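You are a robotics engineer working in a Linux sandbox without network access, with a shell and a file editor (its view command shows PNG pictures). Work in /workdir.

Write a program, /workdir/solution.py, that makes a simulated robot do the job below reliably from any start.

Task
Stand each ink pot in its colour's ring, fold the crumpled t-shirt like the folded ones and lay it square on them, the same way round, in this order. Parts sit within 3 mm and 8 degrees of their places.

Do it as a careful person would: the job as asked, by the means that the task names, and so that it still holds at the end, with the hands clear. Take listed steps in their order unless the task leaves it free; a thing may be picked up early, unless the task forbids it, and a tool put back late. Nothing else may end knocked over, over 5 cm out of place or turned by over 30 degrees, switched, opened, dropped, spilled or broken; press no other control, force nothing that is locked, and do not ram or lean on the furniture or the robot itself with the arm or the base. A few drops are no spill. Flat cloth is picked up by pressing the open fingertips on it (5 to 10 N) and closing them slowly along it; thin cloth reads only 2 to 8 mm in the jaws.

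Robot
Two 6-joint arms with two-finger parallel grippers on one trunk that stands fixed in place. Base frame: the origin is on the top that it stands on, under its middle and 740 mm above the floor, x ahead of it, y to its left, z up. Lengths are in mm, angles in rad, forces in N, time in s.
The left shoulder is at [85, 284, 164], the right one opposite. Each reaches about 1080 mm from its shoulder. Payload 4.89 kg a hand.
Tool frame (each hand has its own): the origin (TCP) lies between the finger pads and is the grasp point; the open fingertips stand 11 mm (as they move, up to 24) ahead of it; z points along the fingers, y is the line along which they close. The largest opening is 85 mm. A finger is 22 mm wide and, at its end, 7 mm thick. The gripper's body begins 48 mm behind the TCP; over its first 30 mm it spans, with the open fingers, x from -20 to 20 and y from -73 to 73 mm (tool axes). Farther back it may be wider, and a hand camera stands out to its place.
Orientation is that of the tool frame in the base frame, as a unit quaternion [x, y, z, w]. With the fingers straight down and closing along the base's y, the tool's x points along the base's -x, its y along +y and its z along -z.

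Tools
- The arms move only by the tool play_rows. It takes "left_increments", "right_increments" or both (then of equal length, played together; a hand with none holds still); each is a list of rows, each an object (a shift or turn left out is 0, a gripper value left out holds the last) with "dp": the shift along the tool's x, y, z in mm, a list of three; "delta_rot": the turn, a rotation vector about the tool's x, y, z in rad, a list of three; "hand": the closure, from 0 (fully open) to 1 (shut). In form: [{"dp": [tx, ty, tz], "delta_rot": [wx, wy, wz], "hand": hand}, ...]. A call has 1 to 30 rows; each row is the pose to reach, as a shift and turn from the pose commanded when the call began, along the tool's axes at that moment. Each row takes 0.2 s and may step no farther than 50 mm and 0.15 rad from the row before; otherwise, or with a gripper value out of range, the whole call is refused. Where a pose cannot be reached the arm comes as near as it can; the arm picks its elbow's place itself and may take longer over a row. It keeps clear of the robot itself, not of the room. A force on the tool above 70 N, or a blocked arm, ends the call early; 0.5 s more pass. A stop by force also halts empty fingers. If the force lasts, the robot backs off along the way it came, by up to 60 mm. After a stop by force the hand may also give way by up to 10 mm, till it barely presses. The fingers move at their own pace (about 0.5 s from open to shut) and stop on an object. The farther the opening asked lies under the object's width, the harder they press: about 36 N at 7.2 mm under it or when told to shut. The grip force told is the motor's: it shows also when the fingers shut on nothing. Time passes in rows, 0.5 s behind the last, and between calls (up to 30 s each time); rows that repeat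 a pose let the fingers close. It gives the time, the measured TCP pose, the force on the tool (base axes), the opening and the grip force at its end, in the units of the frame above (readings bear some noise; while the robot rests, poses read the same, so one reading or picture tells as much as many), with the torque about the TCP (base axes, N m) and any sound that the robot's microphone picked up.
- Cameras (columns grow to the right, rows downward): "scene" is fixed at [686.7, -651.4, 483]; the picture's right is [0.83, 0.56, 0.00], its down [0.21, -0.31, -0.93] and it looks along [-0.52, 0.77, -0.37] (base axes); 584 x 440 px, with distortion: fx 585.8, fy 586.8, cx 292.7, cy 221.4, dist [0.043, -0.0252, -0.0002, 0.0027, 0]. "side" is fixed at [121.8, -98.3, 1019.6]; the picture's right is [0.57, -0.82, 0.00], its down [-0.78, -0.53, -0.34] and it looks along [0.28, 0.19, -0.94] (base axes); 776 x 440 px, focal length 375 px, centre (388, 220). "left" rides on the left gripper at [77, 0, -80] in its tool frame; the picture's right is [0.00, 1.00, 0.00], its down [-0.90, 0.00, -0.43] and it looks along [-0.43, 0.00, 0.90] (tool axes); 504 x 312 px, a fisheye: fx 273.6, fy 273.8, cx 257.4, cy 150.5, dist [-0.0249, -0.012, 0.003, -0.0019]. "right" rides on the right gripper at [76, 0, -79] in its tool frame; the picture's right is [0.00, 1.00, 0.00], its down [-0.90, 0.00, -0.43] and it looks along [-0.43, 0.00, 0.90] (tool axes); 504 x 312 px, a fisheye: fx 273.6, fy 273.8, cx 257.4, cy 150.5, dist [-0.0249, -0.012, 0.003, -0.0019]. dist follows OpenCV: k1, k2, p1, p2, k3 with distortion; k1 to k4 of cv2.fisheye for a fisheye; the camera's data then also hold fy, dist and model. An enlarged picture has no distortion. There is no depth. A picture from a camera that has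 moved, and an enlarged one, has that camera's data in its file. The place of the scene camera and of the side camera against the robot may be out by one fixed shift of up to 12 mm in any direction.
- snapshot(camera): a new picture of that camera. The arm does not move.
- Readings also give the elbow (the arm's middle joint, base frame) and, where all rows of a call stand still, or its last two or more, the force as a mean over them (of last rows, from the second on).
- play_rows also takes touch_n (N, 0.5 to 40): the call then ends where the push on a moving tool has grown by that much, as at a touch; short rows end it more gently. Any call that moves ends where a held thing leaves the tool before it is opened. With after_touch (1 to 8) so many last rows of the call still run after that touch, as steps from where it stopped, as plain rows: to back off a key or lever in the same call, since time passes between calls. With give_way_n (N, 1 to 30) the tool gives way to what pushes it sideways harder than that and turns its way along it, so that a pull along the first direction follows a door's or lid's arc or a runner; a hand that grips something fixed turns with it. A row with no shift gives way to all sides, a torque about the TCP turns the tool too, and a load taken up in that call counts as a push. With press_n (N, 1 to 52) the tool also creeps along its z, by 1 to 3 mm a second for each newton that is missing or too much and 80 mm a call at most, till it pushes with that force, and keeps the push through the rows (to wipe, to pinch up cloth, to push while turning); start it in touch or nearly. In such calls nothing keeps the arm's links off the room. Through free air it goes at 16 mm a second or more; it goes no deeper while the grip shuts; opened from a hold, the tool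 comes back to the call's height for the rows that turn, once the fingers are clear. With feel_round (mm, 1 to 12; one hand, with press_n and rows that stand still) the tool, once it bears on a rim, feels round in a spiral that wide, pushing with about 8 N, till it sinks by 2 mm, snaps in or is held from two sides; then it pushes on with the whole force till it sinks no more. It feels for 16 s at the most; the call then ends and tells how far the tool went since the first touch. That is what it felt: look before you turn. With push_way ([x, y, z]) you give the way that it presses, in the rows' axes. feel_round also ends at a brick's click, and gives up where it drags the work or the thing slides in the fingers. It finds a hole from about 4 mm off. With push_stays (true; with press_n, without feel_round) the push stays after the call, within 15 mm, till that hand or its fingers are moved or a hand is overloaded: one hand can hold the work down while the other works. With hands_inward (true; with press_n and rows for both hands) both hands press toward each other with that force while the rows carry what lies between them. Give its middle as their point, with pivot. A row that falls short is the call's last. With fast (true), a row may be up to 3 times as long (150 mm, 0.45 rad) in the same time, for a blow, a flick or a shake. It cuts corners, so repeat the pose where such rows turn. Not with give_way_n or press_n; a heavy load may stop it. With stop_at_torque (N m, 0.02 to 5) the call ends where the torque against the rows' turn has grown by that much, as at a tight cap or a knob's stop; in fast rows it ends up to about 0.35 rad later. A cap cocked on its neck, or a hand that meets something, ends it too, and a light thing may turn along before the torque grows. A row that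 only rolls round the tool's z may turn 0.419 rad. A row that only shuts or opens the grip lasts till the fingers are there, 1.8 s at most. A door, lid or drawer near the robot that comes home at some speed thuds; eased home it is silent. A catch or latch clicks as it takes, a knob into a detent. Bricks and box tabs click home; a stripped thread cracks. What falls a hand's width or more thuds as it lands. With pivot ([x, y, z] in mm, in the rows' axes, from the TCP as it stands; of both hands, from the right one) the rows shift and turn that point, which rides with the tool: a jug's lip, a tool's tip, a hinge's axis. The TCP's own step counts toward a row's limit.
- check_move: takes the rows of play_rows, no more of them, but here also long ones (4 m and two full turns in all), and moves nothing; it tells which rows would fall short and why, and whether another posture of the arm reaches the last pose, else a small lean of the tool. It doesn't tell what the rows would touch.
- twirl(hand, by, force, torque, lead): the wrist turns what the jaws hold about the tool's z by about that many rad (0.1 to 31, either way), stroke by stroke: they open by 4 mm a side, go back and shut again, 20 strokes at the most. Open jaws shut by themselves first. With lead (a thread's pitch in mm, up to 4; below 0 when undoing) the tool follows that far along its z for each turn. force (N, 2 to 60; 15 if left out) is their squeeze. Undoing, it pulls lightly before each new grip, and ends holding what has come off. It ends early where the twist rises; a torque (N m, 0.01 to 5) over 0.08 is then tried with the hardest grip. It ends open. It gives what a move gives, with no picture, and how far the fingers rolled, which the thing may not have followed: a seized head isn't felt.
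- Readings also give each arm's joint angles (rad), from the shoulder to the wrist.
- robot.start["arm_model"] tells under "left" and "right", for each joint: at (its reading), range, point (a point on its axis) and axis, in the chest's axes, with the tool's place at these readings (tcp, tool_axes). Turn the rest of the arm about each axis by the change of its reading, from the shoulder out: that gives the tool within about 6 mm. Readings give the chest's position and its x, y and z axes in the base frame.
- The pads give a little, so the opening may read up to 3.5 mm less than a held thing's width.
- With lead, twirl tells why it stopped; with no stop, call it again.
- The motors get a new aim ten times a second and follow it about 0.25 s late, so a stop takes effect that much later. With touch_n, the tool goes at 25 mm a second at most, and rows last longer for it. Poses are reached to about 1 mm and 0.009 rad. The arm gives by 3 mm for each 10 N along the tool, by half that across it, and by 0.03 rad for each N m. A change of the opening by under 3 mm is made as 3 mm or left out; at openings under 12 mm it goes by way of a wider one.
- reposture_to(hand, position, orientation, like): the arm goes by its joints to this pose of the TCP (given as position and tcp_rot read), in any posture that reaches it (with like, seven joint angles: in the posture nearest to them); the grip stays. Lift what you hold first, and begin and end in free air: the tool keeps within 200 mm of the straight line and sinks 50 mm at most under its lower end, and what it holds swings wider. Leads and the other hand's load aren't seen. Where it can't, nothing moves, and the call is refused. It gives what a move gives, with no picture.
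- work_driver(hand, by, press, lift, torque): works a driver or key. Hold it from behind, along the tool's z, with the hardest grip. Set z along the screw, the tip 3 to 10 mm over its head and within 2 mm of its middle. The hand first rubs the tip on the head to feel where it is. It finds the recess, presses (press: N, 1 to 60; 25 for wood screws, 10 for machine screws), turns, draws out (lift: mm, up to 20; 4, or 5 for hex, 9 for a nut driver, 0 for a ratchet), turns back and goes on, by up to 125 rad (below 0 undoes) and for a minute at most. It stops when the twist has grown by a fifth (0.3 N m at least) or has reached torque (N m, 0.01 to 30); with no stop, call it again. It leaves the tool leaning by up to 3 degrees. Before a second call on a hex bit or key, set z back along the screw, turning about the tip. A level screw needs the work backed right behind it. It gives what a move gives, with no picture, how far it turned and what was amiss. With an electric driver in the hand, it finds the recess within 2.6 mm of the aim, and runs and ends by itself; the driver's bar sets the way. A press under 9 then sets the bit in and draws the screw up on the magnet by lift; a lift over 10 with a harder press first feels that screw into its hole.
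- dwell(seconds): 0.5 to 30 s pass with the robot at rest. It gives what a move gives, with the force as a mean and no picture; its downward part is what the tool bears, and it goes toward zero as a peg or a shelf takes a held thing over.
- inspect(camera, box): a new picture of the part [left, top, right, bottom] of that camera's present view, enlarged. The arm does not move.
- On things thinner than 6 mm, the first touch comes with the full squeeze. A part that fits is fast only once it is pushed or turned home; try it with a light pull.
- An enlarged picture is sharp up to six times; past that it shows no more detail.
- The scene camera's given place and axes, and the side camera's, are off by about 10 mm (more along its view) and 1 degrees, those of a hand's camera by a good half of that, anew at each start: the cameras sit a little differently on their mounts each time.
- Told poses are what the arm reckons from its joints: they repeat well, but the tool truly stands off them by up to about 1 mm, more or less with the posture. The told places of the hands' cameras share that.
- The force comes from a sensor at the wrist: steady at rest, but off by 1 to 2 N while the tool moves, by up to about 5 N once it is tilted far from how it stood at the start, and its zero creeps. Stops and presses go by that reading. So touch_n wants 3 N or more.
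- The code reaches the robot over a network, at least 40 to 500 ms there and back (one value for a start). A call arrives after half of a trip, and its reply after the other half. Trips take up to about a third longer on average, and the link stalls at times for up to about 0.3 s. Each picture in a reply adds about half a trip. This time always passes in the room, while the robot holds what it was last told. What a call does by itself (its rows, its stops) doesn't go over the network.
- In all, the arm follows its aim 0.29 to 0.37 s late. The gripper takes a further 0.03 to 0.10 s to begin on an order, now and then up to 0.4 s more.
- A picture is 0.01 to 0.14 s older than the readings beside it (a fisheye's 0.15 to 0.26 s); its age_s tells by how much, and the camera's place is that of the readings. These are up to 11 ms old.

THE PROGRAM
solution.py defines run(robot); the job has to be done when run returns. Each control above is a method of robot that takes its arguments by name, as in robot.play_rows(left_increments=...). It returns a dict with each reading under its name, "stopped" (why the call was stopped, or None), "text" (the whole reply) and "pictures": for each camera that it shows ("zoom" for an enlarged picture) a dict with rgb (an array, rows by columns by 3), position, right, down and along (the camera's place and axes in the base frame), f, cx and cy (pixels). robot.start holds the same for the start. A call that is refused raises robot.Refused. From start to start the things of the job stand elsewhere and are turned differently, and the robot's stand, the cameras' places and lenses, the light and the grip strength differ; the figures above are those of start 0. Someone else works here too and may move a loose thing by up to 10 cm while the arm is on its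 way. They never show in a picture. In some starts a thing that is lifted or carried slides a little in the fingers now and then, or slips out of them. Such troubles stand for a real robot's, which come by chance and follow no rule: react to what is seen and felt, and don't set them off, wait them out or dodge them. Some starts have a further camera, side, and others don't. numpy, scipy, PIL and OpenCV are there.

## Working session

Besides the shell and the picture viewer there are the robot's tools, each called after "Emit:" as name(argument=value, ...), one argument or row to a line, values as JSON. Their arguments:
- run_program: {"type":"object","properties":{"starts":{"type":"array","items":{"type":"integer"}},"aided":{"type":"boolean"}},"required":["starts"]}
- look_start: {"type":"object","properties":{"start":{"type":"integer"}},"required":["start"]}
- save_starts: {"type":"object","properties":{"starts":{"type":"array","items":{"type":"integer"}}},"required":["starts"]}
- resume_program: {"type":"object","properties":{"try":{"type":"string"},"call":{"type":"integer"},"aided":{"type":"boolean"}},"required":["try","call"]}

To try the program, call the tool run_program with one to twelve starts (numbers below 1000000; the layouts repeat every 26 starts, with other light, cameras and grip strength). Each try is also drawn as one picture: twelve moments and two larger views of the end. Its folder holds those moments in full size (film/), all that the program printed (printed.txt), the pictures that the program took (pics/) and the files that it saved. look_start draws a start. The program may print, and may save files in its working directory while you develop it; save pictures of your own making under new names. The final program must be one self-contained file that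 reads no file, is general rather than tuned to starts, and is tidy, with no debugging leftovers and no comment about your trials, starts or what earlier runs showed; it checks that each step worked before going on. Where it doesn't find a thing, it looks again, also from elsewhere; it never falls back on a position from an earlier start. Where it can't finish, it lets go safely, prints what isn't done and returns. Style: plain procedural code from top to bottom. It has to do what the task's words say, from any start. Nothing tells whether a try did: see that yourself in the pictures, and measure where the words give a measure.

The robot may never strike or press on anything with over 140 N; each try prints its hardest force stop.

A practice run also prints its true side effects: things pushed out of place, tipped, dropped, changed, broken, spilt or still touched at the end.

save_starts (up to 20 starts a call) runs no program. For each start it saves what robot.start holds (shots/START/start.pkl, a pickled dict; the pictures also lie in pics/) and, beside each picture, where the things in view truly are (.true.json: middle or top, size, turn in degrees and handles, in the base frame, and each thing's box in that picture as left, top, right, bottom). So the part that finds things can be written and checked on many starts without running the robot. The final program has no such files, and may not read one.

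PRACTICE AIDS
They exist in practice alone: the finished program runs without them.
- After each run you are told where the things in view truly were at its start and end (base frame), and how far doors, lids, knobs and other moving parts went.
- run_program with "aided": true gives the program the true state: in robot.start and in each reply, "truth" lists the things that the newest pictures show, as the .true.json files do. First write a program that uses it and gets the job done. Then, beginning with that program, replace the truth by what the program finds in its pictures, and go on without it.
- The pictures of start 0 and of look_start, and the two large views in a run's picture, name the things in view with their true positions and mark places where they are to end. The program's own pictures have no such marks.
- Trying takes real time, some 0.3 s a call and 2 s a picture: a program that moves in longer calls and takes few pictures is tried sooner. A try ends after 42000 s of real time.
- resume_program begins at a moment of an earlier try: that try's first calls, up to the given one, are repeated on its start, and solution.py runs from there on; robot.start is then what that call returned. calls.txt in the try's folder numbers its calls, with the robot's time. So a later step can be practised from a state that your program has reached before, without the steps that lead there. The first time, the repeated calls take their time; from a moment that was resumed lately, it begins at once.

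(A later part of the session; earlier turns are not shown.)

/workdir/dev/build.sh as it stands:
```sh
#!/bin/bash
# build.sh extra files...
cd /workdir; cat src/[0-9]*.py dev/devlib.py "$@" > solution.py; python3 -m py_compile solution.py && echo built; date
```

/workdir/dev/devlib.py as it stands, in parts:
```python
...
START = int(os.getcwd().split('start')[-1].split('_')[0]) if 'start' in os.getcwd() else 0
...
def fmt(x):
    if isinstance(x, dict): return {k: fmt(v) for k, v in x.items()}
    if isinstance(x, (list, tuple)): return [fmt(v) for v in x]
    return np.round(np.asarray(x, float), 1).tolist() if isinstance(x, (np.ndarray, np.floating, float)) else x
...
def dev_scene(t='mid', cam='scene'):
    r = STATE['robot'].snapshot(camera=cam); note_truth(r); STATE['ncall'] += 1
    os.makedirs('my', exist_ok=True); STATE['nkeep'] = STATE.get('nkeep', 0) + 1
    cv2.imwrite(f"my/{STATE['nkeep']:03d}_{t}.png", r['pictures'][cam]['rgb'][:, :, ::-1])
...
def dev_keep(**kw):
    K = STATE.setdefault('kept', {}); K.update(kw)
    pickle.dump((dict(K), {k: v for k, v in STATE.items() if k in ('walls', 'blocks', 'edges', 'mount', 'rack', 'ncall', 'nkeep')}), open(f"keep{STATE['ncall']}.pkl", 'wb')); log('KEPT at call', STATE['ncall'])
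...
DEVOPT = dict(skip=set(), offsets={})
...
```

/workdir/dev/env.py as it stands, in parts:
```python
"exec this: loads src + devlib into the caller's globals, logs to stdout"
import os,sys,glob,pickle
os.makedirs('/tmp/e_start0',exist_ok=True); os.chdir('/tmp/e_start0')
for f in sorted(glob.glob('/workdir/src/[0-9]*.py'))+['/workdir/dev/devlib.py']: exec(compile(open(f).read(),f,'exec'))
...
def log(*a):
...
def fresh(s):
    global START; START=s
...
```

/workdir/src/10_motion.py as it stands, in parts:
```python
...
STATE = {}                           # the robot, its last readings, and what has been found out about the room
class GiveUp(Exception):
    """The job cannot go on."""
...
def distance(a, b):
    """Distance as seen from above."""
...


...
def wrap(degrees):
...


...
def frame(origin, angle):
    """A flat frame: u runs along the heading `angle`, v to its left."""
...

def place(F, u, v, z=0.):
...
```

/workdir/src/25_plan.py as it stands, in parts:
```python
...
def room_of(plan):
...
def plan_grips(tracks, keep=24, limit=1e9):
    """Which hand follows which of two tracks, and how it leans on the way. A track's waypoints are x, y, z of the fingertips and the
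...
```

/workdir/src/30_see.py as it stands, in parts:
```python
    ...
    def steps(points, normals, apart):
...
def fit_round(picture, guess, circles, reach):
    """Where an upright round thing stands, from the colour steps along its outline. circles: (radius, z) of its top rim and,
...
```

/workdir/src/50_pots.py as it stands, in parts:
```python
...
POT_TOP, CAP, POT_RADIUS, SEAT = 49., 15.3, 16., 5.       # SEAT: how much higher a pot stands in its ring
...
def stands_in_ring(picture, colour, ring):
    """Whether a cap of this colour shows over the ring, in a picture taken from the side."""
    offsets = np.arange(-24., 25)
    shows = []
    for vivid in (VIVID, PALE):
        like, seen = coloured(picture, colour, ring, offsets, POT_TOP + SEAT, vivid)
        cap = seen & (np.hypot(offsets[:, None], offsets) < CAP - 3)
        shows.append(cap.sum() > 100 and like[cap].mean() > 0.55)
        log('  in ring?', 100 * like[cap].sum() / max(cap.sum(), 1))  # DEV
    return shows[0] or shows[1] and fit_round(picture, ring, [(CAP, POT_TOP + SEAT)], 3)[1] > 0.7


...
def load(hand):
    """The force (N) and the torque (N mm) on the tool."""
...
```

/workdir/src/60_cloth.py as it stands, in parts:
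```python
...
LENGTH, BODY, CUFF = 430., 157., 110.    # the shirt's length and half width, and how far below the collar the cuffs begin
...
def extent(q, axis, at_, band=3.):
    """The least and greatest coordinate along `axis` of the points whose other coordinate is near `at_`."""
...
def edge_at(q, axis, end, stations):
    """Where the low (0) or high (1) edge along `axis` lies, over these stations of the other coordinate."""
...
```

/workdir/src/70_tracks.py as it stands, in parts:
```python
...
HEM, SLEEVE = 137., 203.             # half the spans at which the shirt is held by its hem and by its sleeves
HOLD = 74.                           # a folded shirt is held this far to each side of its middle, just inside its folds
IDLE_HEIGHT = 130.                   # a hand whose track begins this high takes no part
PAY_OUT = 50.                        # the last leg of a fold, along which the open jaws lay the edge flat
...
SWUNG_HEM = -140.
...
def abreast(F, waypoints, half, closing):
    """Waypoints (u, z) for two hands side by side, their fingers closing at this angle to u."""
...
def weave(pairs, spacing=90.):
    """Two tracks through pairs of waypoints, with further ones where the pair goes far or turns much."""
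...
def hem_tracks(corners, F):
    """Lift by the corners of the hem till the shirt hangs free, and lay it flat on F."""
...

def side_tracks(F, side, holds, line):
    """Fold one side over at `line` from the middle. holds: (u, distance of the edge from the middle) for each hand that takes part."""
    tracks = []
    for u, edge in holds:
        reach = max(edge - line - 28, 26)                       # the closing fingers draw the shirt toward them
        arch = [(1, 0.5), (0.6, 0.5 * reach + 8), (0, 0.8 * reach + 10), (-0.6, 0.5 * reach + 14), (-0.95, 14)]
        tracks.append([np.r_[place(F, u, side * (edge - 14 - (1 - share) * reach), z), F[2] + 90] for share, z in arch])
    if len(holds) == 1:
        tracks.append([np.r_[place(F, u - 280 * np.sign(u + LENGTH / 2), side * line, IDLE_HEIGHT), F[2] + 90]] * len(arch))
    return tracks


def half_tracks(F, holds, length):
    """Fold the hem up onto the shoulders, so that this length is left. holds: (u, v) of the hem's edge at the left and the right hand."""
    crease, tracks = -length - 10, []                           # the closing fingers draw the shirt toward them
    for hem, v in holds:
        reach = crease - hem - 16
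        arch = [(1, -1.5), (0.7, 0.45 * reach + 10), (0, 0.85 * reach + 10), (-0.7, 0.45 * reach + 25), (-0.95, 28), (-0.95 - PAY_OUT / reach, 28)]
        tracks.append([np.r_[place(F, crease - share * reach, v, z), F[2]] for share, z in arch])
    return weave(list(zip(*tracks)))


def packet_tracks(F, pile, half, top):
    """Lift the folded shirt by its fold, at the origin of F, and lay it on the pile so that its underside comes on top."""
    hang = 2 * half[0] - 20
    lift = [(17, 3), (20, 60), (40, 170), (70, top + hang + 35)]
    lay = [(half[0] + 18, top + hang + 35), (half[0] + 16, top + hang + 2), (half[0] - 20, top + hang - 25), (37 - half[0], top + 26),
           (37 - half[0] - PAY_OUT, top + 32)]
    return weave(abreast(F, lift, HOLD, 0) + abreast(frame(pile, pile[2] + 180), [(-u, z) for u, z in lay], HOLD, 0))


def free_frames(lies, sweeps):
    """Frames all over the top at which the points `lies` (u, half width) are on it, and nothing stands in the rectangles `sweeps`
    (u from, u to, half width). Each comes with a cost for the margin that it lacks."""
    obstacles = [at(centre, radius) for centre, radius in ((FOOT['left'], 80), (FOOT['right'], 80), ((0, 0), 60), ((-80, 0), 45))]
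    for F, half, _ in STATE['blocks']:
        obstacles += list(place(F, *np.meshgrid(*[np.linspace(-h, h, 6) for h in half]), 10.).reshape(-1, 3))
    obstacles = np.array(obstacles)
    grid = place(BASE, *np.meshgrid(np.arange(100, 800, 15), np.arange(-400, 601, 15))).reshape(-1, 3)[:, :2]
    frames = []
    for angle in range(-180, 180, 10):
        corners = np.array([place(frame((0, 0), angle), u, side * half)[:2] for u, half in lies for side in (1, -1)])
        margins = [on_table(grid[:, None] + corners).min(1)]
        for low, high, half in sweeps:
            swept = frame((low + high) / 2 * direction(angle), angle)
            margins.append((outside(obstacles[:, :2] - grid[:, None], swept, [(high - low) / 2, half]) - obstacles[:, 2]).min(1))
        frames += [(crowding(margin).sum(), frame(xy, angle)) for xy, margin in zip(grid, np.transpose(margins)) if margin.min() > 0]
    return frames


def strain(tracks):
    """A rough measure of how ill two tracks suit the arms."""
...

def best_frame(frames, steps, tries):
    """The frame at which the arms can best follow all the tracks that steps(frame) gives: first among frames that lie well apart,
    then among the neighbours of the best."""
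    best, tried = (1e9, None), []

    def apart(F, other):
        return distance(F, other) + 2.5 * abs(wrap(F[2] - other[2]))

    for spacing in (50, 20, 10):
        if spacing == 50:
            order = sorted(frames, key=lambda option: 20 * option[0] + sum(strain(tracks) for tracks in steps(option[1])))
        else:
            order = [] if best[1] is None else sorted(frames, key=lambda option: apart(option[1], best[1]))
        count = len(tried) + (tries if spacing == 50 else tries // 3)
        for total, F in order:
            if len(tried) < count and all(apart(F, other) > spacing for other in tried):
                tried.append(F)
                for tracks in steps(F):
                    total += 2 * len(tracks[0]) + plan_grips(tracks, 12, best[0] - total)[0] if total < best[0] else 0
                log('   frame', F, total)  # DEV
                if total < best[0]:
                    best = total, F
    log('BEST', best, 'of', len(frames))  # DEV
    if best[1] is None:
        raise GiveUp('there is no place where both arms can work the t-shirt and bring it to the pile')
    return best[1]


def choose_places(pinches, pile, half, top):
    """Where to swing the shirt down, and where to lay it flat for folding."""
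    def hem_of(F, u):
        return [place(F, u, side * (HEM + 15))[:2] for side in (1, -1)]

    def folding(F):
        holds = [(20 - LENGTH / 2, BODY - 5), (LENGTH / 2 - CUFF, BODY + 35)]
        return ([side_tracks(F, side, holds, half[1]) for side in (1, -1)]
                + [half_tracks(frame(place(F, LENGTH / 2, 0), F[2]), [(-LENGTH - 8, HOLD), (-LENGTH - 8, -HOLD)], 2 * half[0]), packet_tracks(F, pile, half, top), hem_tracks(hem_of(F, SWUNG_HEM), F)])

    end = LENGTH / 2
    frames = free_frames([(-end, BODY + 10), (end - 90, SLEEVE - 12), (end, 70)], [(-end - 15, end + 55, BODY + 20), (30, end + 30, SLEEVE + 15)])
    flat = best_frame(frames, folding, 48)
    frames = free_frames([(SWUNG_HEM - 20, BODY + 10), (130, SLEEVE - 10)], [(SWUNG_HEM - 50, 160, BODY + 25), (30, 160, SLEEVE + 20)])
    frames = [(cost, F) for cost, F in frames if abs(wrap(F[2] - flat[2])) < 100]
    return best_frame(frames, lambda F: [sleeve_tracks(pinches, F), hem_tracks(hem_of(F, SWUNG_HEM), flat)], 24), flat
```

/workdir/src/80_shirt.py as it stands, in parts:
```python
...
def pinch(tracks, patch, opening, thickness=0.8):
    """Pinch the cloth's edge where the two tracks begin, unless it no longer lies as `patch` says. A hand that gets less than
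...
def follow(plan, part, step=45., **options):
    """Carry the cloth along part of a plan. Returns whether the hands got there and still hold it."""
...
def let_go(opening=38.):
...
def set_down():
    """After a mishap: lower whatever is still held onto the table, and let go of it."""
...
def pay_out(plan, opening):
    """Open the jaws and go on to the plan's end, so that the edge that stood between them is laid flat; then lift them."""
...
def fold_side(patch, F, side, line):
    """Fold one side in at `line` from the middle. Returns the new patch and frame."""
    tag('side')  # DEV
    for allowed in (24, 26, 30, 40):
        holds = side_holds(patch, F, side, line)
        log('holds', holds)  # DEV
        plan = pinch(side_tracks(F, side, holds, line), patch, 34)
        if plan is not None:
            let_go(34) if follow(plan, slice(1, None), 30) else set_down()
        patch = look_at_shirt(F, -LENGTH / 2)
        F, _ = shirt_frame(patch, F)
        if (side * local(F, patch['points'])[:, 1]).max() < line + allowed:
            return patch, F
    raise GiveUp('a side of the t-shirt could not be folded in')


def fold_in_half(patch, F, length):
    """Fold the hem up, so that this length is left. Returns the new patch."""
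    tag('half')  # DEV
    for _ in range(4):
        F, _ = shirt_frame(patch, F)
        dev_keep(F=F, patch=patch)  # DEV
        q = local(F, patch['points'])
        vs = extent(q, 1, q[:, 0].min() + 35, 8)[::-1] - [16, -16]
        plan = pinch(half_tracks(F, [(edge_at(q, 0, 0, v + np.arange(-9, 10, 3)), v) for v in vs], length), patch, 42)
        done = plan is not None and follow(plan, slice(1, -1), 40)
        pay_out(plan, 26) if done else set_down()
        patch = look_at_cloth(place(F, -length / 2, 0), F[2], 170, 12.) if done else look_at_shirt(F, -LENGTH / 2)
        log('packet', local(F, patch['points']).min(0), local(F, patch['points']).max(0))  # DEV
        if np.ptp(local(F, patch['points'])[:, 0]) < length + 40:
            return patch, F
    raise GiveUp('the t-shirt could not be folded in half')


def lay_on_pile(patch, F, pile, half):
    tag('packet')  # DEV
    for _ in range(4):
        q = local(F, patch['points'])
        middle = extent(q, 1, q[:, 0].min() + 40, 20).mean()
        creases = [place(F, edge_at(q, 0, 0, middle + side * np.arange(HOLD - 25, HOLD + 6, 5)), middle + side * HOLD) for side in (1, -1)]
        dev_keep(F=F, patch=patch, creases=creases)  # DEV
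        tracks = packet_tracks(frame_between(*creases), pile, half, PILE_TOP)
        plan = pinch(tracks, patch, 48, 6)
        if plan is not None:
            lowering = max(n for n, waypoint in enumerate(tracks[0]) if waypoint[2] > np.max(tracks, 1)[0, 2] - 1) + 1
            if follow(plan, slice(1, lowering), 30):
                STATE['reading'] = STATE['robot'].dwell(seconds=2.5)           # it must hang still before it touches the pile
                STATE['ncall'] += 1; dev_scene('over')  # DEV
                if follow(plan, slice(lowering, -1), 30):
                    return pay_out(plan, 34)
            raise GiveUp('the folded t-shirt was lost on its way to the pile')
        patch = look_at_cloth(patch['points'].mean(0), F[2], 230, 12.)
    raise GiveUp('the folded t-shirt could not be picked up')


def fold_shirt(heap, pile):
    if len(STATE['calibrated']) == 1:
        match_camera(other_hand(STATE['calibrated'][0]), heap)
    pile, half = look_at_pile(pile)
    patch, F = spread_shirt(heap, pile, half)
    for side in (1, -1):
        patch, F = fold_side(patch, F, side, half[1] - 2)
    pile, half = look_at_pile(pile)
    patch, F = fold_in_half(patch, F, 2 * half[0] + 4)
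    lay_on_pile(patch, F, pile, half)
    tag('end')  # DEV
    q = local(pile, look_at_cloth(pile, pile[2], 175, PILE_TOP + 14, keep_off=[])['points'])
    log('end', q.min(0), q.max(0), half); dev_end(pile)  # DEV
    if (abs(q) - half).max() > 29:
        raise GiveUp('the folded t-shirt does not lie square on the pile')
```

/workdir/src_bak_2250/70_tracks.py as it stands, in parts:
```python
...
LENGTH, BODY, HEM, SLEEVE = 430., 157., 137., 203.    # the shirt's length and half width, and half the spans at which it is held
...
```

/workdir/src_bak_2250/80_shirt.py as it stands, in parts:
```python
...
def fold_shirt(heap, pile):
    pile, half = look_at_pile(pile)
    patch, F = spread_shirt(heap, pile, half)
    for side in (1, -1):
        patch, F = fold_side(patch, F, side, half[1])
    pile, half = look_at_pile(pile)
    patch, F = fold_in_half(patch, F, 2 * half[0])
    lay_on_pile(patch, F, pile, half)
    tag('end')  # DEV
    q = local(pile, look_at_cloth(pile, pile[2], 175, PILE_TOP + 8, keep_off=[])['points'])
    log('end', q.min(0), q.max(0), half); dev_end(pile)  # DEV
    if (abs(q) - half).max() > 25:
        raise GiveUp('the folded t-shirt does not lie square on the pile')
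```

```bash
cd /workdir; export OMP_NUM_THREADS=1; python3 - <<'E'
def sub(f, a, b):
    s = open(f).read(); assert s.count(a) == 1, (f, a, s.count(a)); open(f, 'w').write(s.replace(a, b))
sub('src/50_pots.py', '''    """Whether a cap of this colour shows over the ring, in a picture taken from the side."""''',
 '''    """Whether a cap of this colour shows over the ring, in a picture taken from the side. The paler it is, the surer its outline must be."""''')
sub('src/50_pots.py', "return shows[0] or shows[1] and fit_round(picture, ring, [(CAP, POT_TOP + SEAT)], 3)[1] > 0.7",
 "return shows[0] or fit_round(picture, ring, [(CAP, POT_TOP + SEAT)], 3)[1] > (0.62 if shows[1] else 0.75)")

s = open('src/70_tracks.py').read()
a, b = s.index('def side_tracks'), s.index('def half_tracks')
s = s[:a] + '''def side_tracks(F, side, holds, line):
    """Fold one side over at `line` from the middle, and farther in toward the hem, which is to end up hidden under the chest.
    holds: (u, distance of the edge from the middle) for each hand that takes part."""
    tracks = []
    for u, edge in holds:
        reach = max(edge - line - 28 + np.interp(u, [-LENGTH + 20, -CUFF], [TAPER, 0]), 26)      # the closing fingers draw the shirt toward them
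        arch = [(1, 0.5), (0.6, 0.5 * reach + 8), (0, 0.8 * reach + 10), (-0.6, 0.5 * reach + 14), (-0.95, 14), (-0.95 - 25 / reach, 18)]
        if not DEVOPT.get('sweep', True): arch[-1] = (-0.96, 15)  # DEV
        tracks.append([np.r_[place(F, u, side * (edge - 14 - (1 - share) * reach), z), F[2] + 90] for share, z in arch])
    if len(holds) == 1:
        tracks.append([np.r_[place(F, u - 280 * np.sign(u + LENGTH / 2), side * line, IDLE_HEIGHT), F[2] + 90]] * len(arch))
    return tracks


''' + s[b:]
a, b = s.index('def packet_tracks'), s.index('def free_frames')
s = s[:a] + '''def packet_tracks(F, pile, half, top):
    """Lift the folded shirt by its fold, at the origin of F, and lay it on the pile so that its underside comes on top."""
    hang = 2 * half[0] - 20
    lift = [(17, 3), (20, 60), (40, 170), (70, top + hang + 35)]
    lay = [(half[0] + 18, top + hang + 35), (half[0] + 16, top + hang + 2), (half[0] - 20, top + hang - 25), (37 - half[0], top + 26),
           (37 - half[0] - PAY_OUT, top + 32)]
    if DEVOPT.get('open'): return weave(abreast(F, [(20, 1)] + lift[1:], 66, 0) + abreast(pile, [(-u - 3, z - 10 * (z > 200)) for u, z in lay], 66, 0))  # DEV
    return weave(abreast(F, lift, HOLD, 0) + abreast(frame(pile, pile[2] + 180), [(-u, z) for u, z in lay], HOLD, 0))


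''' + s[b:]
a, b = s.index('def best_frame'), s.index('def choose_places')
s = s[:a] + '''def best_frame(frames, steps, tries):
    """The frame at which the arms can best follow all the tracks that steps(frame) gives: first among frames that lie well apart,
    then among the neighbours of the few best."""
    rated = []

    def apart(F, other):
        return distance(F, other) + 2.5 * abs(wrap(F[2] - other[2]))

    def rate(options, count, spacing, slack):
        count += len(rated)
        for total, F in options:
            if len(rated) < count and all(apart(F, other) > spacing for _, other in rated):
                limit = min([cost for cost, _ in rated] + [1e9]) + slack
                for tracks in steps(F):
                    total += 2 * len(tracks[0]) + plan_grips(tracks, 12, limit - total)[0] if total < limit else 0
                rated.append((total if total < min(limit, 1e8) else np.inf, F))
                log('   frame', F, rated[-1][0])  # DEV
        rated.sort(key=lambda option: option[0])

    rate(sorted(frames, key=lambda option: 20 * option[0] + sum(strain(tracks) for tracks in steps(option[1]))), tries, 50, 250)
    if not rated or rated[0][0] == np.inf:
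        raise GiveUp('there is no place where both arms can work the t-shirt and bring it to the pile')
    seeds = []
    for cost, F in rated:
        seeds += [F] * bool(cost < np.inf and all(apart(F, other) > 130 for other in seeds))
    for seed in seeds[:3]:
        rate(sorted(frames, key=lambda option: apart(option[1], seed)), tries // 4, 20, 0)
    rate(sorted(frames, key=lambda option: apart(option[1], rated[0][1])), tries // 3, 10, 0)
    log('BEST', rated[0], 'of', len(frames))  # DEV
    return rated[0][1]


''' + s[b:]
open('src/70_tracks.py', 'w').write(s)
sub('src/70_tracks.py', "HOLD = 74. ", "TAPER = 13.                          # each side is folded this much farther in at the hem than at the chest\nHOLD = 72. ")
sub('src/70_tracks.py', "[(-LENGTH - 8, HOLD), (-LENGTH - 8, -HOLD)], 2 * half[0]), packet_tracks(F, pile, half, top), hem_tracks(hem_of(F, SWUNG_HEM), F)])",
 "[(-LENGTH - 8, HOLD - 6), (-LENGTH - 8, 6 - HOLD)], 2 * half[0]),\n                   packet_tracks(frame(place(F, LENGTH / 2 - 8, 0), F[2] + 180) if DEVOPT.get('open') else F, pile, half, top), hem_tracks(hem_of(F, SWUNG_HEM), F)])")
sub('src/80_shirt.py', "let_go(34) if follow(plan, slice(1, None), 30) else set_down()", "pay_out(plan, 30) if follow(plan, slice(1, -1), 30) else set_down()")
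sub('src/80_shirt.py', "for allowed in (24, 26, 30, 40):", "for allowed in (20, 24, 28, 40):")
sub('src/80_shirt.py', "side, half[1] - 2)", "side, half[1])")
sub('src/80_shirt.py', """        plan = pinch(half_tracks(F, [(edge_at(q, 0, 0, v + np.arange(-9, 10, 3)), v) for v in vs], length), patch, 42)
""", """        # Where a flap juts out past the hem, the jaws open wider so as to take the layers under it too.
        corners = np.array([edge_at(q, 0, 0, v + np.arange(-9, 10, 3)) for v in vs])
        juts = np.clip(edge_at(q, 0, 0, np.arange(-20, 21, 5)) - corners, 0, 16).max()
        log('juts', juts, vs)  # DEV
        plan = pinch(half_tracks(F, list(zip(corners + juts / 2 + 1, vs)), length), patch, 44 + juts)
""")
sub('src/80_shirt.py', """        dev_keep(F=F, patch=patch, creases=creases)  # DEV
""", """        if DEVOPT.get('open'): middle = extent(q, 1, q[:, 0].max() - 60, 20).mean(); ends = [edge_at(q, 0, 1, middle + side * np.arange(66, 78, 3)) for side in (-1, 1)]; log('ends', ends, middle); creases = [place(F, np.mean(ends), middle + side * 66) for side in (-1, 1)]  # DEV
        dev_keep(F=F, patch=patch, creases=creases)  # DEV
""")
sub('src/80_shirt.py', "plan = pinch(tracks, patch, 48, 6)", "plan = pinch(tracks, patch, 48 + 6 * DEVOPT.get('open', 0), 6 - DEVOPT.get('open', 0))")
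sub('src/80_shirt.py', "; dev_scene('over')  # DEV", "  # DEV")
E
cat > /tmp/t7.py <<'E'
import os,time; os.environ['QUIET']='1'
exec(open('/workdir/dev/env.py').read())
for run in ('038_start137','038_start133','038_start155','038_start139','038_start152','037_start101'):
  s=int(run[9:]); fresh(s)
  K,S=pickle.load(open(sorted(glob.glob(f'/workdir/runs/{run}/keep*.pkl'),key=lambda f:int(f.split('keep')[1][:-4]))[0],'rb')); STATE.update(S)
  for o in (0,1):
    DEVOPT['open']=o; out=[]; globals()['log']=lambda *a: a[0]=='BEST' and out.append(fmt(a[1])); t=time.time()
    try: choose_places([np.array([300,300,0.]),np.array([350,100,0.])],K['pile'],K['half'],42.)
    except GiveUp as e: out.append('giveup')
    F=np.array(out[0][1]) if out[0]!='giveup' else None
    if F is not None:
      c,plan=plan_grips(packet_tracks(frame(place(F,207,0),F[2]+180) if o else F,K['pile'],K['half'],42.))
      print(s,o,K['flat'],out[0],round(time.time()-t),'packet',round(c),round(room_of(plan)),{h[0]:(57*v[-2][1][:2,2]).round().tolist() for h,v in plan.items()},flush=True)
    else: print(s,o,out)
E
python3 /tmp/t7.py
```

```text
137 0 [355. 170. -90.] [451.3, [340.0, 155.0, 80.0]] 48 packet 133 27 {'l': [0.0, 0.0], 'r': [-1.0, 40.0]}
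137 1 [355. 170. -90.] [458.3, [340.0, 155.0, 80.0]] 49 packet 143 27 {'r': [-29.0, 34.0], 'l': [-15.0, 9.0]}
133 0 [310.  35. -90.] [509.8, [310.0, 35.0, -90.0]] 44 packet 117 27 {'l': [0.0, 0.0], 'r': [-15.0, 19.0]}
133 1 [310.  35. -90.] [1528.2, [310.0, 80.0, -90.0]] 50 packet 1123 -5 {'r': [-29.0, 34.0], 'l': [-41.0, 21.0]}
155 0 [310. 110. -90.] [747.1, [310.0, 95.0, -90.0]] 40 packet 128 28 {'l': [0.0, 0.0], 'r': [-15.0, 29.0]}
155 1 [310. 110. -90.] [1495.9, [310.0, 95.0, -90.0]] 45 packet 877 0 {'r': [-29.0, 34.0], 'l': [-29.0, 16.0]}
139 0 [460. 230. -70.] [415.0, [475.0, 245.0, -70.0]] 71 packet 70 30 {'l': [0.0, 0.0], 'r': [28.0, 29.0]}
139 1 [460. 230. -70.] [427.1, [475.0, 245.0, -70.0]] 81 packet 82 34 {'r': [34.0, 35.0], 'l': [0.0, 0.0]}
152 0 [250. 155.  30.] [1895.9, [250.0, 170.0, 30.0]] 23 packet 295 23 {'l': [-15.0, -0.0], 'r': [-15.0, 39.0]}
152 1 [250. 155.  30.] [3512.6, [250.0, 170.0, 30.0]] 23 packet 2014 -17 {'r': [-41.0, 30.0], 'l': [-40.0, 7.0]}
101 0 [355.  95.  90.] [503.4, [355.0, 65.0, -90.0]] 64 packet 172 24 {'l': [0.0, 0.0], 'r': [-15.0, 29.0]}
Still running in the background as job /tmp/bash_jobs.1000/07d734babadf (pid 16233).
```

```bash
cd /workdir; kill -- -$(cat /tmp/bash_jobs.1000/07d734babadf/pid) 2>/dev/null; export OMP_NUM_THREADS=1; cat > dev/b39.py <<'E'
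DEVOPT['end'] = True
DEVOPT['open'] = int(START in (156, 160, 162, 169))
DEVOPT['sweep'] = START not in (160, 169, 174, 180)
E
dev/build.sh dev/b39.py; time python3 dev/fake.py 156 2>&1 | tail -8; tail -25 /tmp/fake_start156/log.txt | cut -c1-200
```

```text
built
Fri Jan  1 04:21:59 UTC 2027
Done: the ink pots stand in their rings, and the t-shirt lies folded on the pile.
156 time 248.2 stage 6 cpu 62
look left 1.3 [374.2, 100.0]
 TRUTH {'centre': [307, 216, 21], 'top_z': 67.0, 'own_corners': [[347, 204, 2], [361, 223, 2], [309, 313, 1], [400, 116, 2]], 'lies_open': 0.3, 'neck': [301, 168, 1]}
packet [-215.8, -89.6] [-0.9, 89.3]
ends [-5.7, -5.7] -0.2
KEPT at call 120
plan 144.7 {'right': [[450, 326, 27, -30, 5], [256, 532, 96, -29, 34]], 'left': [[312, 351, 27, -10, 2], [247, 671, 100, -15, 19]]}
   travel room 29.5
  #121 t=223.8 real=61 rows=29  l:[312, 351, 77] e=0 F=[0.0, 0.0, 0.0]  w=54.0 r:[450, 326, 77] e=0 F=[0.0, 0.0, 0.0]  w=54.0  
  pic my/040_packet call 122
   moved? 0.0 of 8770.5
  #123 t=225.5 real=61 rows=5  r:[450, 326, 29] e=0 F=[0.0, 0.0, 0.0]  w=8.0 l:[312, 351, 28] e=0 F=[0.0, 0.0, 0.0]  w=8.0  
  #124 t=228.2 real=61 rows=10  r:[440, 271, 303] e=0 F=[0.0, 0.0, 0.0]  w=8.0 l:[308, 307, 303] e=0 F=[0.0, 0.0, 0.0]  w=8.0  
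  #126 t=234.7 real=61 rows=29  r:[306, 533, 90] e=0 F=[0.0, 0.0, 0.0]  w=8.0 l:[297, 676, 93] e=0 F=[0.0, 0.0, 0.0]  w=8.0  
  #127 t=235.6 real=61 rows=1  l:[297, 676, 93] e=0 F=[0.0, 0.0, 0.0]  w=34.0 r:[306, 533, 90] e=0 F=[0.0, 0.0, 0.0]  w=34.0  
  #128 t=237.1 real=61 rows=4  r:[256, 532, 131] e=0 F=[0.0, 0.0, 0.0]  w=34.0 l:[247, 671, 135] e=0 F=[0.0, 0.0, 0.0]  w=34.0  
   travel room 30.7
  #129 t=243.6 real=61 rows=29  l:[401, 621, 271] e=0 F=[0.0, 0.0, 0.0]  w=85.0 r:[494, -663, 248] e=0 F=[0.0, 0.0, 0.0]  w=34.0  
  #130 t=244.7 real=61 rows=2  l:[412, 616, 281] e=0 F=[0.0, 0.0, 0.0]  w=85.0 r:[428, -729, 260] e=0 F=[0.0, 0.0, 0.0]  w=34.0  
  pic my/041_end call 131
look left 2.1 [380.5, 100.0]
 TRUTH {'centre': [307, 216, 21], 'top_z': 67.0, 'own_corners': [[347, 204, 2], [361, 223, 2], [309, 313, 1], [400, 116, 2]], 'lies_open': 0.3, 'neck': [301, 168, 1]}
end [-108.0, -90.3] [108.5, 90.4] [110.2, 91.8]
   travel room 92.0
  #132 t=248.2 real=62 rows=14  l:[365, 484, 159] e=0 F=[0.0, 0.0, 0.0]  w=85.0 r:[428, -729, 260] e=0 F=[0.0, 0.0, 0.0]  w=34.0  
  pic my/042_endside call 133
real	1m2.218s
user	1m1.497s
sys	0m0.670s
```

```bash
cd /workdir; sed -i 's/\[(-u - 3, z - 10 \* (z > 200)) for u, z in lay\]/[(-u - 3, z) for u, z in lay]/' src/70_tracks.py; grep -n "DEVOPT.get('open'): return" src/70_tracks.py | cut -c1-200; dev/build.sh dev/b39.py
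```

```text
84:    if DEVOPT.get('open'): return weave(abreast(F, [(20, 1)] + lift[1:], 66, 0) + abreast(pile, [(-u - 3, z) for u, z in lay], 66, 0))  # DEV
built
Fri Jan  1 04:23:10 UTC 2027
```

Emit:
run_program(
  starts=[156,159,160,161,162,163,169,173,174,175,179,180],
)

```text
start 156: the program ran to its end; ended at 427 s after 153 calls; force stops 0; side effects: none; picture: runs/039_start156/film.png
truly, at the start (base frame, mm): red ink pot middle [502.0, -12.0, 25.0], turned -88.0 degrees; orange ink pot middle [257.0, -74.0, 25.0], turned 173.0 degrees; green ink pot middle [318.0, -2.0, 25.0], turned 147.0 degrees; teal ink pot middle [393.0, 12.0, 25.0], turned -10.0 degrees; black ink pot middle [357.0, -82.0, 25.0], turned 174.0 degrees; crumpled cream t-shirt middle [307.0, 216.0, 21.0], its own corners (two of the hem, then the upper outer ends) [[347.0, 204.0, 2.0], [361.0, 223.0, 2.0], [309.0, 313.0, 1.0], [400.0, 116.0, 2.0]], the middle of its top edge [301.0, 168.0, 1.0], 29% lying open; ink pot rack middle [377.0, -175.0, 10.0], turned 90.0 degrees
truly, at the end (base frame, mm): red ink pot middle [484.0, -175.0, 30.0], turned -98.0 degrees; orange ink pot middle [431.0, -175.0, 30.0], turned 153.0 degrees; green ink pot middle [376.0, -175.0, 30.0], turned 127.0 degrees; teal ink pot middle [323.0, -175.0, 30.0], turned -20.0 degrees; black ink pot middle [269.0, -175.0, 30.0], turned -167.0 degrees; crumpled cream t-shirt middle [397.0, 556.0, 43.0], its own corners (two of the hem, then the upper outer ends) [[295.0, 553.0, 81.0], [265.0, 647.0, 65.0], [401.0, 510.0, 23.0], [490.0, 492.0, 9.0]], the middle of its top edge [414.0, 479.0, 2.0], 34% lying open; folded cream t-shirt middle [362.0, 615.0, 31.0], turned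 91.0 degrees; folded cream t-shirt middle [352.0, 611.0, 10.0], turned 89.0 degrees
Stopped: the folded t-shirt does not lie square on the pile. Not done: fold the t-shirt and lay it on the pile.

start 159: the program ran to its end; ended at 359 s after 138 calls; force stops 0; side effects: none; picture: runs/039_start159/film.png
truly, at the start (base frame, mm): red ink pot middle [134.0, -288.0, 25.0], turned 131.0 degrees; orange ink pot middle [215.0, -76.0, 25.0], turned -28.0 degrees; green ink pot middle [212.0, -233.0, 25.0], turned 115.0 degrees; teal ink pot middle [407.0, -151.0, 25.0], turned -24.0 degrees; black ink pot middle [262.0, -157.0, 25.0], turned 43.0 degrees; crumpled cream t-shirt middle [311.0, 59.0, 21.0], its own corners (two of the hem, then the upper outer ends) [[350.0, 45.0, 3.0], [366.0, 63.0, 2.0], [316.0, 155.0, 1.0], [401.0, -44.0, 2.0]], the middle of its top edge [303.0, 10.0, 1.0], 29% lying open; ink pot rack middle [327.0, -325.0, 10.0], turned 90.0 degrees
truly, at the end (base frame, mm): red ink pot middle [436.0, -326.0, 30.0], turned 31.0 degrees; orange ink pot middle [381.0, -326.0, 30.0], turned -87.0 degrees; green ink pot middle [327.0, -326.0, 30.0], turned 115.0 degrees; teal ink pot middle [273.0, -327.0, 30.0], turned -25.0 degrees; black ink pot middle [220.0, -326.0, 30.0], turned 44.0 degrees; crumpled cream t-shirt middle [325.0, 472.0, 56.0], its own corners (two of the hem, then the upper outer ends) [[230.0, 431.0, 51.0], [254.0, 567.0, 5.0], [321.0, 537.0, 54.0], [317.0, 426.0, 54.0]], the middle of its top edge [214.0, 463.0, 44.0], 27% lying open; folded cream t-shirt middle [312.0, 465.0, 31.0], turned 91.0 degrees; folded cream t-shirt middle [302.0, 461.0, 10.0], turned 89.0 degrees; ink pot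 rack middle [327.0, -326.0, 10.0], turned 90.0 degrees
Done: the ink pots stand in their rings, and the t-shirt lies folded on the pile.

start 160: the program ran to its end; ended at 407 s after 148 calls; force stops 0; side effects: none; picture: runs/039_start160/film.png
truly, at the start (base frame, mm): red ink pot middle [277.0, 27.0, 25.0], turned -24.0 degrees; orange ink pot middle [411.0, -36.0, 25.0], turned -102.0 degrees; green ink pot middle [517.0, 131.0, 25.0], turned -178.0 degrees; teal ink pot middle [155.0, 35.0, 25.0], turned -175.0 degrees; black ink pot middle [533.0, -105.0, 25.0], turned 37.0 degrees; crumpled cream t-shirt middle [376.0, 238.0, 21.0], its own corners (two of the hem, then the upper outer ends) [[418.0, 236.0, 2.0], [427.0, 259.0, 2.0], [352.0, 331.0, 1.0], [493.0, 167.0, 2.0]], the middle of its top edge [383.0, 190.0, 1.0], 29% lying open; ink pot rack middle [377.0, -175.0, 10.0], turned 90.0 degrees
truly, at the end (base frame, mm): red ink pot middle [483.0, -174.0, 30.0], turned -55.0 degrees; orange ink pot middle [429.0, -174.0, 30.0], turned -113.0 degrees; green ink pot middle [375.0, -174.0, 30.0], turned -158.0 degrees; teal ink pot middle [323.0, -174.0, 30.0], turned 144.0 degrees; black ink pot middle [269.0, -174.0, 30.0], turned 44.0 degrees; crumpled cream t-shirt middle [377.0, 582.0, 59.0], its own corners (two of the hem, then the upper outer ends) [[323.0, 604.0, 57.0], [256.0, 635.0, 72.0], [469.0, 600.0, 54.0], [378.0, 530.0, 57.0]], the middle of its top edge [357.0, 594.0, 68.0], 27% lying open; folded cream t-shirt middle [362.0, 615.0, 31.0], turned 91.0 degrees; folded cream t-shirt middle [352.0, 611.0, 10.0], turned 89.0 degrees
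Stopped: the folded t-shirt does not lie square on the pile. Not done: fold the t-shirt and lay it on the pile.

start 161: the program ran to its end; ended at 387 s after 139 calls; force stops 0; side effects: none; picture: runs/039_start161/film.png
truly, at the start (base frame, mm): red ink pot middle [252.0, -57.0, 25.0], turned 11.0 degrees; orange ink pot middle [484.0, -25.0, 25.0], turned -135.0 degrees; green ink pot middle [374.0, -8.0, 25.0], turned 110.0 degrees; teal ink pot middle [410.0, -102.0, 25.0], turned 11.0 degrees; black ink pot middle [133.0, -18.0, 25.0], turned -158.0 degrees; crumpled cream t-shirt middle [310.0, 234.0, 21.0], its own corners (two of the hem, then the upper outer ends) [[350.0, 222.0, 3.0], [364.0, 241.0, 2.0], [311.0, 330.0, 1.0], [405.0, 136.0, 2.0]], the middle of its top edge [305.0, 186.0, 1.0], 28% lying open; ink pot rack middle [327.0, -225.0, 10.0], turned 90.0 degrees
truly, at the end (base frame, mm): red ink pot middle [436.0, -223.0, 30.0], turned -8.0 degrees; orange ink pot middle [381.0, -224.0, 30.0], turned -145.0 degrees; green ink pot middle [329.0, -224.0, 30.0], turned 91.0 degrees; teal ink pot middle [274.0, -224.0, 30.0], turned 1.0 degrees; black ink pot middle [220.0, -224.0, 30.0], turned 162.0 degrees; crumpled cream t-shirt middle [317.0, 567.0, 59.0], its own corners (two of the hem, then the upper outer ends) [[229.0, 535.0, 55.0], [230.0, 657.0, 49.0], [297.0, 639.0, 63.0], [307.0, 526.0, 57.0]], the middle of its top edge [209.0, 548.0, 43.0], 27% lying open; folded cream t-shirt middle [312.0, 565.0, 31.0], turned 91.0 degrees; folded cream t-shirt middle [302.0, 561.0, 10.0], turned 89.0 degrees
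Done: the ink pots stand in their rings, and the t-shirt lies folded on the pile.

start 162: the program ran to its end; ended at 368 s after 144 calls; force stops 0; side effects: none; picture: runs/039_start162/film.png
truly, at the start (base frame, mm): red ink pot middle [523.0, 13.0, 25.0], turned 97.0 degrees; orange ink pot middle [433.0, 43.0, 25.0], turned -130.0 degrees; green ink pot middle [493.0, -64.0, 25.0], turned 146.0 degrees; teal ink pot middle [183.0, -76.0, 25.0], turned 148.0 degrees; black ink pot middle [182.0, -21.0, 25.0], turned 82.0 degrees; crumpled cream t-shirt middle [264.0, 187.0, 21.0], its own corners (two of the hem, then the upper outer ends) [[304.0, 177.0, 3.0], [318.0, 197.0, 2.0], [260.0, 283.0, 1.0], [364.0, 93.0, 2.0]], the middle of its top edge [261.0, 138.0, 1.0], 28% lying open; ink pot rack middle [377.0, -175.0, 10.0], turned 90.0 degrees
truly, at the end (base frame, mm): red ink pot middle [484.0, -175.0, 30.0], turned 86.0 degrees; orange ink pot middle [429.0, -175.0, 30.0], turned -139.0 degrees; green ink pot middle [375.0, -175.0, 30.0], turned 147.0 degrees; teal ink pot middle [323.0, -175.0, 30.0], turned 118.0 degrees; black ink pot middle [269.0, -174.0, 30.0], turned 142.0 degrees; crumpled cream t-shirt middle [400.0, 553.0, 41.0], its own corners (two of the hem, then the upper outer ends) [[304.0, 593.0, 54.0], [259.0, 650.0, 68.0], [404.0, 520.0, 23.0], [497.0, 486.0, 1.0]], the middle of its top edge [409.0, 424.0, 2.0], 37% lying open; folded cream t-shirt middle [362.0, 615.0, 31.0], turned 91.0 degrees; folded cream t-shirt middle [352.0, 611.0, 10.0], turned 89.0 degrees
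Stopped: the folded t-shirt does not lie square on the pile. Not done: fold the t-shirt and lay it on the pile.

start 163: the program ran to its end; ended at 348 s after 140 calls; force stops 0; side effects: none; picture: runs/039_start163/film.png
truly, at the start (base frame, mm): red ink pot middle [236.0, 15.0, 25.0], turned -72.0 degrees; orange ink pot middle [377.0, -78.0, 25.0], turned -154.0 degrees; green ink pot middle [533.0, -23.0, 25.0], turned -6.0 degrees; teal ink pot middle [305.0, -16.0, 25.0], turned -16.0 degrees; black ink pot middle [149.0, -69.0, 25.0], turned 75.0 degrees; crumpled cream t-shirt middle [348.0, 258.0, 21.0], its own corners (two of the hem, then the upper outer ends) [[383.0, 234.0, 2.0], [403.0, 249.0, 2.0], [376.0, 350.0, 1.0], [411.0, 136.0, 2.0]], the middle of its top edge [329.0, 212.0, 1.0], 29% lying open; ink pot rack middle [377.0, -175.0, 10.0], turned 90.0 degrees
truly, at the end (base frame, mm): red ink pot middle [483.0, -175.0, 30.0], turned -102.0 degrees; orange ink pot middle [430.0, -175.0, 30.0], turned -164.0 degrees; green ink pot middle [376.0, -175.0, 30.0], turned -7.0 degrees; teal ink pot middle [321.0, -174.0, 30.0], turned -36.0 degrees; black ink pot middle [267.0, -175.0, 30.0], turned 35.0 degrees; crumpled cream t-shirt middle [375.0, 621.0, 56.0], its own corners (two of the hem, then the upper outer ends) [[283.0, 582.0, 49.0], [276.0, 653.0, 50.0], [381.0, 680.0, 50.0], [342.0, 577.0, 51.0]], the middle of its top edge [260.0, 631.0, 43.0], 26% lying open; folded cream t-shirt middle [362.0, 615.0, 31.0], turned 91.0 degrees; folded cream t-shirt middle [352.0, 611.0, 10.0], turned 89.0 degrees
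Done: the ink pots stand in their rings, and the t-shirt lies folded on the pile.

start 169: the program ran to its end; ended at 352 s after 140 calls; force stops 0; side effects: none; picture: runs/039_start169/film.png
truly, at the start (base frame, mm): red ink pot middle [143.0, -169.0, 25.0], turned -156.0 degrees; orange ink pot middle [531.0, 29.0, 25.0], turned 55.0 degrees; green ink pot middle [239.0, -42.0, 25.0], turned 99.0 degrees; teal ink pot middle [396.0, -72.0, 25.0], turned -2.0 degrees; black ink pot middle [284.0, 21.0, 25.0], turned -180.0 degrees; crumpled cream t-shirt middle [403.0, 206.0, 21.0], its own corners (two of the hem, then the upper outer ends) [[442.0, 191.0, 2.0], [458.0, 209.0, 2.0], [410.0, 302.0, 1.0], [491.0, 101.0, 2.0]], the middle of its top edge [394.0, 158.0, 1.0], 28% lying open; ink pot rack middle [377.0, -175.0, 10.0], turned 90.0 degrees
truly, at the end (base frame, mm): red ink pot middle [484.0, -175.0, 30.0], turned 174.0 degrees; orange ink pot middle [431.0, -175.0, 30.0], turned 44.0 degrees; green ink pot middle [378.0, -175.0, 30.0], turned 69.0 degrees; teal ink pot middle [323.0, -175.0, 30.0], turned -13.0 degrees; black ink pot middle [269.0, -175.0, 30.0], turned -160.0 degrees; crumpled cream t-shirt middle [404.0, 557.0, 43.0], its own corners (two of the hem, then the upper outer ends) [[305.0, 548.0, 72.0], [286.0, 672.0, 68.0], [396.0, 508.0, 21.0], [510.0, 517.0, 11.0]], the middle of its top edge [436.0, 460.0, 2.0], 33% lying open; folded cream t-shirt middle [362.0, 615.0, 31.0], turned 91.0 degrees; folded cream t-shirt middle [352.0, 611.0, 10.0], turned 89.0 degrees
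Stopped: the folded t-shirt does not lie square on the pile. Not done: fold the t-shirt and lay it on the pile.

start 173: the program ran to its end; ended at 390 s after 143 calls; force stops 0; side effects: none; picture: runs/039_start173/film.png
truly, at the start (base frame, mm): red ink pot middle [461.0, -58.0, 25.0], turned -121.0 degrees; orange ink pot middle [404.0, -104.0, 25.0], turned 15.0 degrees; green ink pot middle [263.0, 7.0, 25.0], turned 85.0 degrees; teal ink pot middle [193.0, -177.0, 25.0], turned -105.0 degrees; black ink pot middle [353.0, 0.0, 25.0], turned 120.0 degrees; crumpled cream t-shirt middle [285.0, 241.0, 21.0], its own corners (two of the hem, then the upper outer ends) [[326.0, 245.0, 2.0], [332.0, 268.0, 2.0], [249.0, 330.0, 1.0], [410.0, 186.0, 2.0]], the middle of its top edge [298.0, 194.0, 1.0], 28% lying open; ink pot rack middle [377.0, -175.0, 10.0], turned 90.0 degrees
truly, at the end (base frame, mm): red ink pot middle [485.0, -173.0, 30.0], turned -121.0 degrees; orange ink pot middle [430.0, -174.0, 30.0], turned -45.0 degrees; green ink pot middle [376.0, -173.0, 30.0], turned 60.0 degrees; teal ink pot middle [322.0, -173.0, 30.0], turned -131.0 degrees; black ink pot middle [270.0, -174.0, 30.0], turned 140.0 degrees; crumpled cream t-shirt middle [376.0, 620.0, 56.0], its own corners (two of the hem, then the upper outer ends) [[274.0, 576.0, 47.0], [284.0, 669.0, 49.0], [360.0, 662.0, 58.0], [342.0, 571.0, 56.0]], the middle of its top edge [266.0, 639.0, 43.0], 27% lying open; folded cream t-shirt middle [362.0, 615.0, 31.0], turned 91.0 degrees; folded cream t-shirt middle [352.0, 611.0, 10.0], turned 89.0 degrees
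Done: the ink pots stand in their rings, and the t-shirt lies folded on the pile.

start 174: the program ran to its end; ended at 375 s after 136 calls; force stops 0; side effects: none; picture: runs/039_start174/film.png
truly, at the start (base frame, mm): red ink pot middle [475.0, -96.0, 25.0], turned 83.0 degrees; orange ink pot middle [342.0, -5.0, 25.0], turned -33.0 degrees; green ink pot middle [210.0, -5.0, 25.0], turned -9.0 degrees; teal ink pot middle [403.0, 59.0, 25.0], turned 16.0 degrees; black ink pot middle [101.0, -63.0, 25.0], turned 59.0 degrees; crumpled cream t-shirt middle [360.0, 279.0, 21.0], its own corners (two of the hem, then the upper outer ends) [[402.0, 279.0, 2.0], [410.0, 302.0, 2.0], [332.0, 371.0, 1.0], [481.0, 214.0, 2.0]], the middle of its top edge [370.0, 231.0, 1.0], 28% lying open; ink pot rack middle [377.0, -175.0, 10.0], turned 90.0 degrees
truly, at the end (base frame, mm): red ink pot middle [485.0, -176.0, 30.0], turned 43.0 degrees; orange ink pot middle [430.0, -176.0, 30.0], turned -52.0 degrees; green ink pot middle [376.0, -175.0, 30.0], turned -39.0 degrees; teal ink pot middle [323.0, -176.0, 30.0], turned -4.0 degrees; black ink pot middle [269.0, -175.0, 30.0], turned 29.0 degrees; crumpled cream t-shirt middle [382.0, 613.0, 56.0], its own corners (two of the hem, then the upper outer ends) [[293.0, 563.0, 48.0], [289.0, 676.0, 49.0], [343.0, 662.0, 52.0], [371.0, 556.0, 50.0]], the middle of its top edge [268.0, 615.0, 43.0], 27% lying open; folded cream t-shirt middle [362.0, 615.0, 31.0], turned 91.0 degrees; folded cream t-shirt middle [352.0, 611.0, 10.0], turned 89.0 degrees
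Done: the ink pots stand in their rings, and the t-shirt lies folded on the pile.

start 175: the program ran to its end; ended at 435 s after 154 calls; force stops 0; side effects: none; picture: runs/039_start175/film.png
truly, at the start (base frame, mm): red ink pot middle [143.0, -133.0, 25.0], turned -20.0 degrees; orange ink pot middle [221.0, -98.0, 25.0], turned 171.0 degrees; green ink pot middle [378.0, -73.0, 25.0], turned 6.0 degrees; teal ink pot middle [250.0, 76.0, 25.0], turned 75.0 degrees; black ink pot middle [378.0, 64.0, 25.0], turned 110.0 degrees; crumpled cream t-shirt middle [380.0, 279.0, 21.0], its own corners (two of the hem, then the upper outer ends) [[413.0, 254.0, 2.0], [433.0, 267.0, 2.0], [414.0, 369.0, 1.0], [434.0, 153.0, 2.0]], the middle of its top edge [357.0, 236.0, 1.0], 29% lying open; ink pot rack middle [377.0, -175.0, 10.0], turned 90.0 degrees; folded cream t-shirt middle [362.0, 615.0, 31.0], turned 91.0 degrees
truly, at the end (base frame, mm): red ink pot middle [485.0, -175.0, 30.0], turned -94.0 degrees; orange ink pot middle [430.0, -175.0, 30.0], turned -150.0 degrees; green ink pot middle [377.0, -176.0, 30.0], turned -5.0 degrees; teal ink pot middle [323.0, -175.0, 30.0], turned 45.0 degrees; black ink pot middle [269.0, -174.0, 30.0], turned 120.0 degrees; crumpled cream t-shirt middle [378.0, 614.0, 57.0], its own corners (two of the hem, then the upper outer ends) [[289.0, 572.0, 47.0], [285.0, 665.0, 49.0], [353.0, 673.0, 56.0], [379.0, 570.0, 54.0]], the middle of its top edge [264.0, 600.0, 43.0], 27% lying open; folded cream t-shirt middle [362.0, 615.0, 31.0], turned 91.0 degrees; folded cream t-shirt middle [352.0, 611.0, 10.0], turned 89.0 degrees
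Done: the ink pots stand in their rings, and the t-shirt lies folded on the pile.

start 179: the program ran to its end; ended at 331 s after 133 calls; force stops 0; side effects: none; picture: runs/039_start179/film.png
truly, at the start (base frame, mm): red ink pot middle [96.0, -189.0, 25.0], turned -91.0 degrees; orange ink pot middle [386.0, -39.0, 25.0], turned -147.0 degrees; green ink pot middle [269.0, -68.0, 25.0], turned 96.0 degrees; teal ink pot middle [498.0, -120.0, 25.0], turned 30.0 degrees; black ink pot middle [407.0, -167.0, 25.0], turned 174.0 degrees; crumpled cream t-shirt middle [381.0, 141.0, 21.0], its own corners (two of the hem, then the upper outer ends) [[419.0, 124.0, 2.0], [436.0, 142.0, 2.0], [394.0, 237.0, 1.0], [463.0, 31.0, 2.0]], the middle of its top edge [370.0, 94.0, 1.0], 28% lying open; ink pot rack middle [377.0, -275.0, 10.0], turned 90.0 degrees
truly, at the end (base frame, mm): red ink pot middle [483.0, -274.0, 30.0], turned -132.0 degrees; orange ink pot middle [431.0, -274.0, 30.0], turned -177.0 degrees; green ink pot middle [377.0, -275.0, 30.0], turned 77.0 degrees; teal ink pot middle [323.0, -275.0, 30.0], turned 29.0 degrees; black ink pot middle [268.0, -276.0, 30.0], turned 171.0 degrees; crumpled cream t-shirt middle [369.0, 517.0, 57.0], its own corners (two of the hem, then the upper outer ends) [[282.0, 478.0, 48.0], [263.0, 593.0, 51.0], [362.0, 569.0, 55.0], [367.0, 460.0, 51.0]], the middle of its top edge [255.0, 514.0, 43.0], 27% lying open; folded cream t-shirt middle [362.0, 515.0, 31.0], turned 91.0 degrees; folded cream t-shirt middle [352.0, 511.0, 10.0], turned 89.0 degrees; ink pot rack middle [376.0, -275.0, 10.0], turned 90.0 degrees
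Done: the ink pots stand in their rings, and the t-shirt lies folded on the pile.

start 180: the program ran to its end; ended at 397 s after 147 calls; force stops 0; side effects: none; picture: runs/039_start180/film.png
truly, at the start (base frame, mm): red ink pot middle [378.0, -42.0, 25.0], turned -122.0 degrees; orange ink pot middle [95.0, -91.0, 25.0], turned 86.0 degrees; green ink pot middle [467.0, -44.0, 25.0], turned 85.0 degrees; teal ink pot middle [190.0, 4.0, 25.0], turned -124.0 degrees; black ink pot middle [255.0, -18.0, 25.0], turned -103.0 degrees; crumpled cream t-shirt middle [345.0, 209.0, 21.0], its own corners (two of the hem, then the upper outer ends) [[376.0, 182.0, 2.0], [397.0, 194.0, 2.0], [384.0, 297.0, 1.0], [392.0, 81.0, 2.0]], the middle of its top edge [320.0, 167.0, 1.0], 28% lying open; ink pot rack middle [327.0, -225.0, 10.0], turned 90.0 degrees
truly, at the end (base frame, mm): red ink pot middle [434.0, -224.0, 30.0], turned -133.0 degrees; orange ink pot middle [380.0, -223.0, 30.0], turned 37.0 degrees; green ink pot middle [327.0, -224.0, 30.0], turned 76.0 degrees; teal ink pot middle [273.0, -224.0, 30.0], turned -164.0 degrees; black ink pot middle [218.0, -224.0, 30.0], turned -103.0 degrees; crumpled cream t-shirt middle [324.0, 573.0, 56.0], its own corners (two of the hem, then the upper outer ends) [[230.0, 535.0, 54.0], [225.0, 668.0, 37.0], [303.0, 657.0, 59.0], [314.0, 505.0, 54.0]], the middle of its top edge [214.0, 565.0, 43.0], 27% lying open; folded cream t-shirt middle [312.0, 565.0, 31.0], turned 91.0 degrees; folded cream t-shirt middle [302.0, 561.0, 10.0], turned 89.0 degrees
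Stopped: the folded t-shirt does not lie square on the pile. Not done: fold the t-shirt and lay it on the pile.
```

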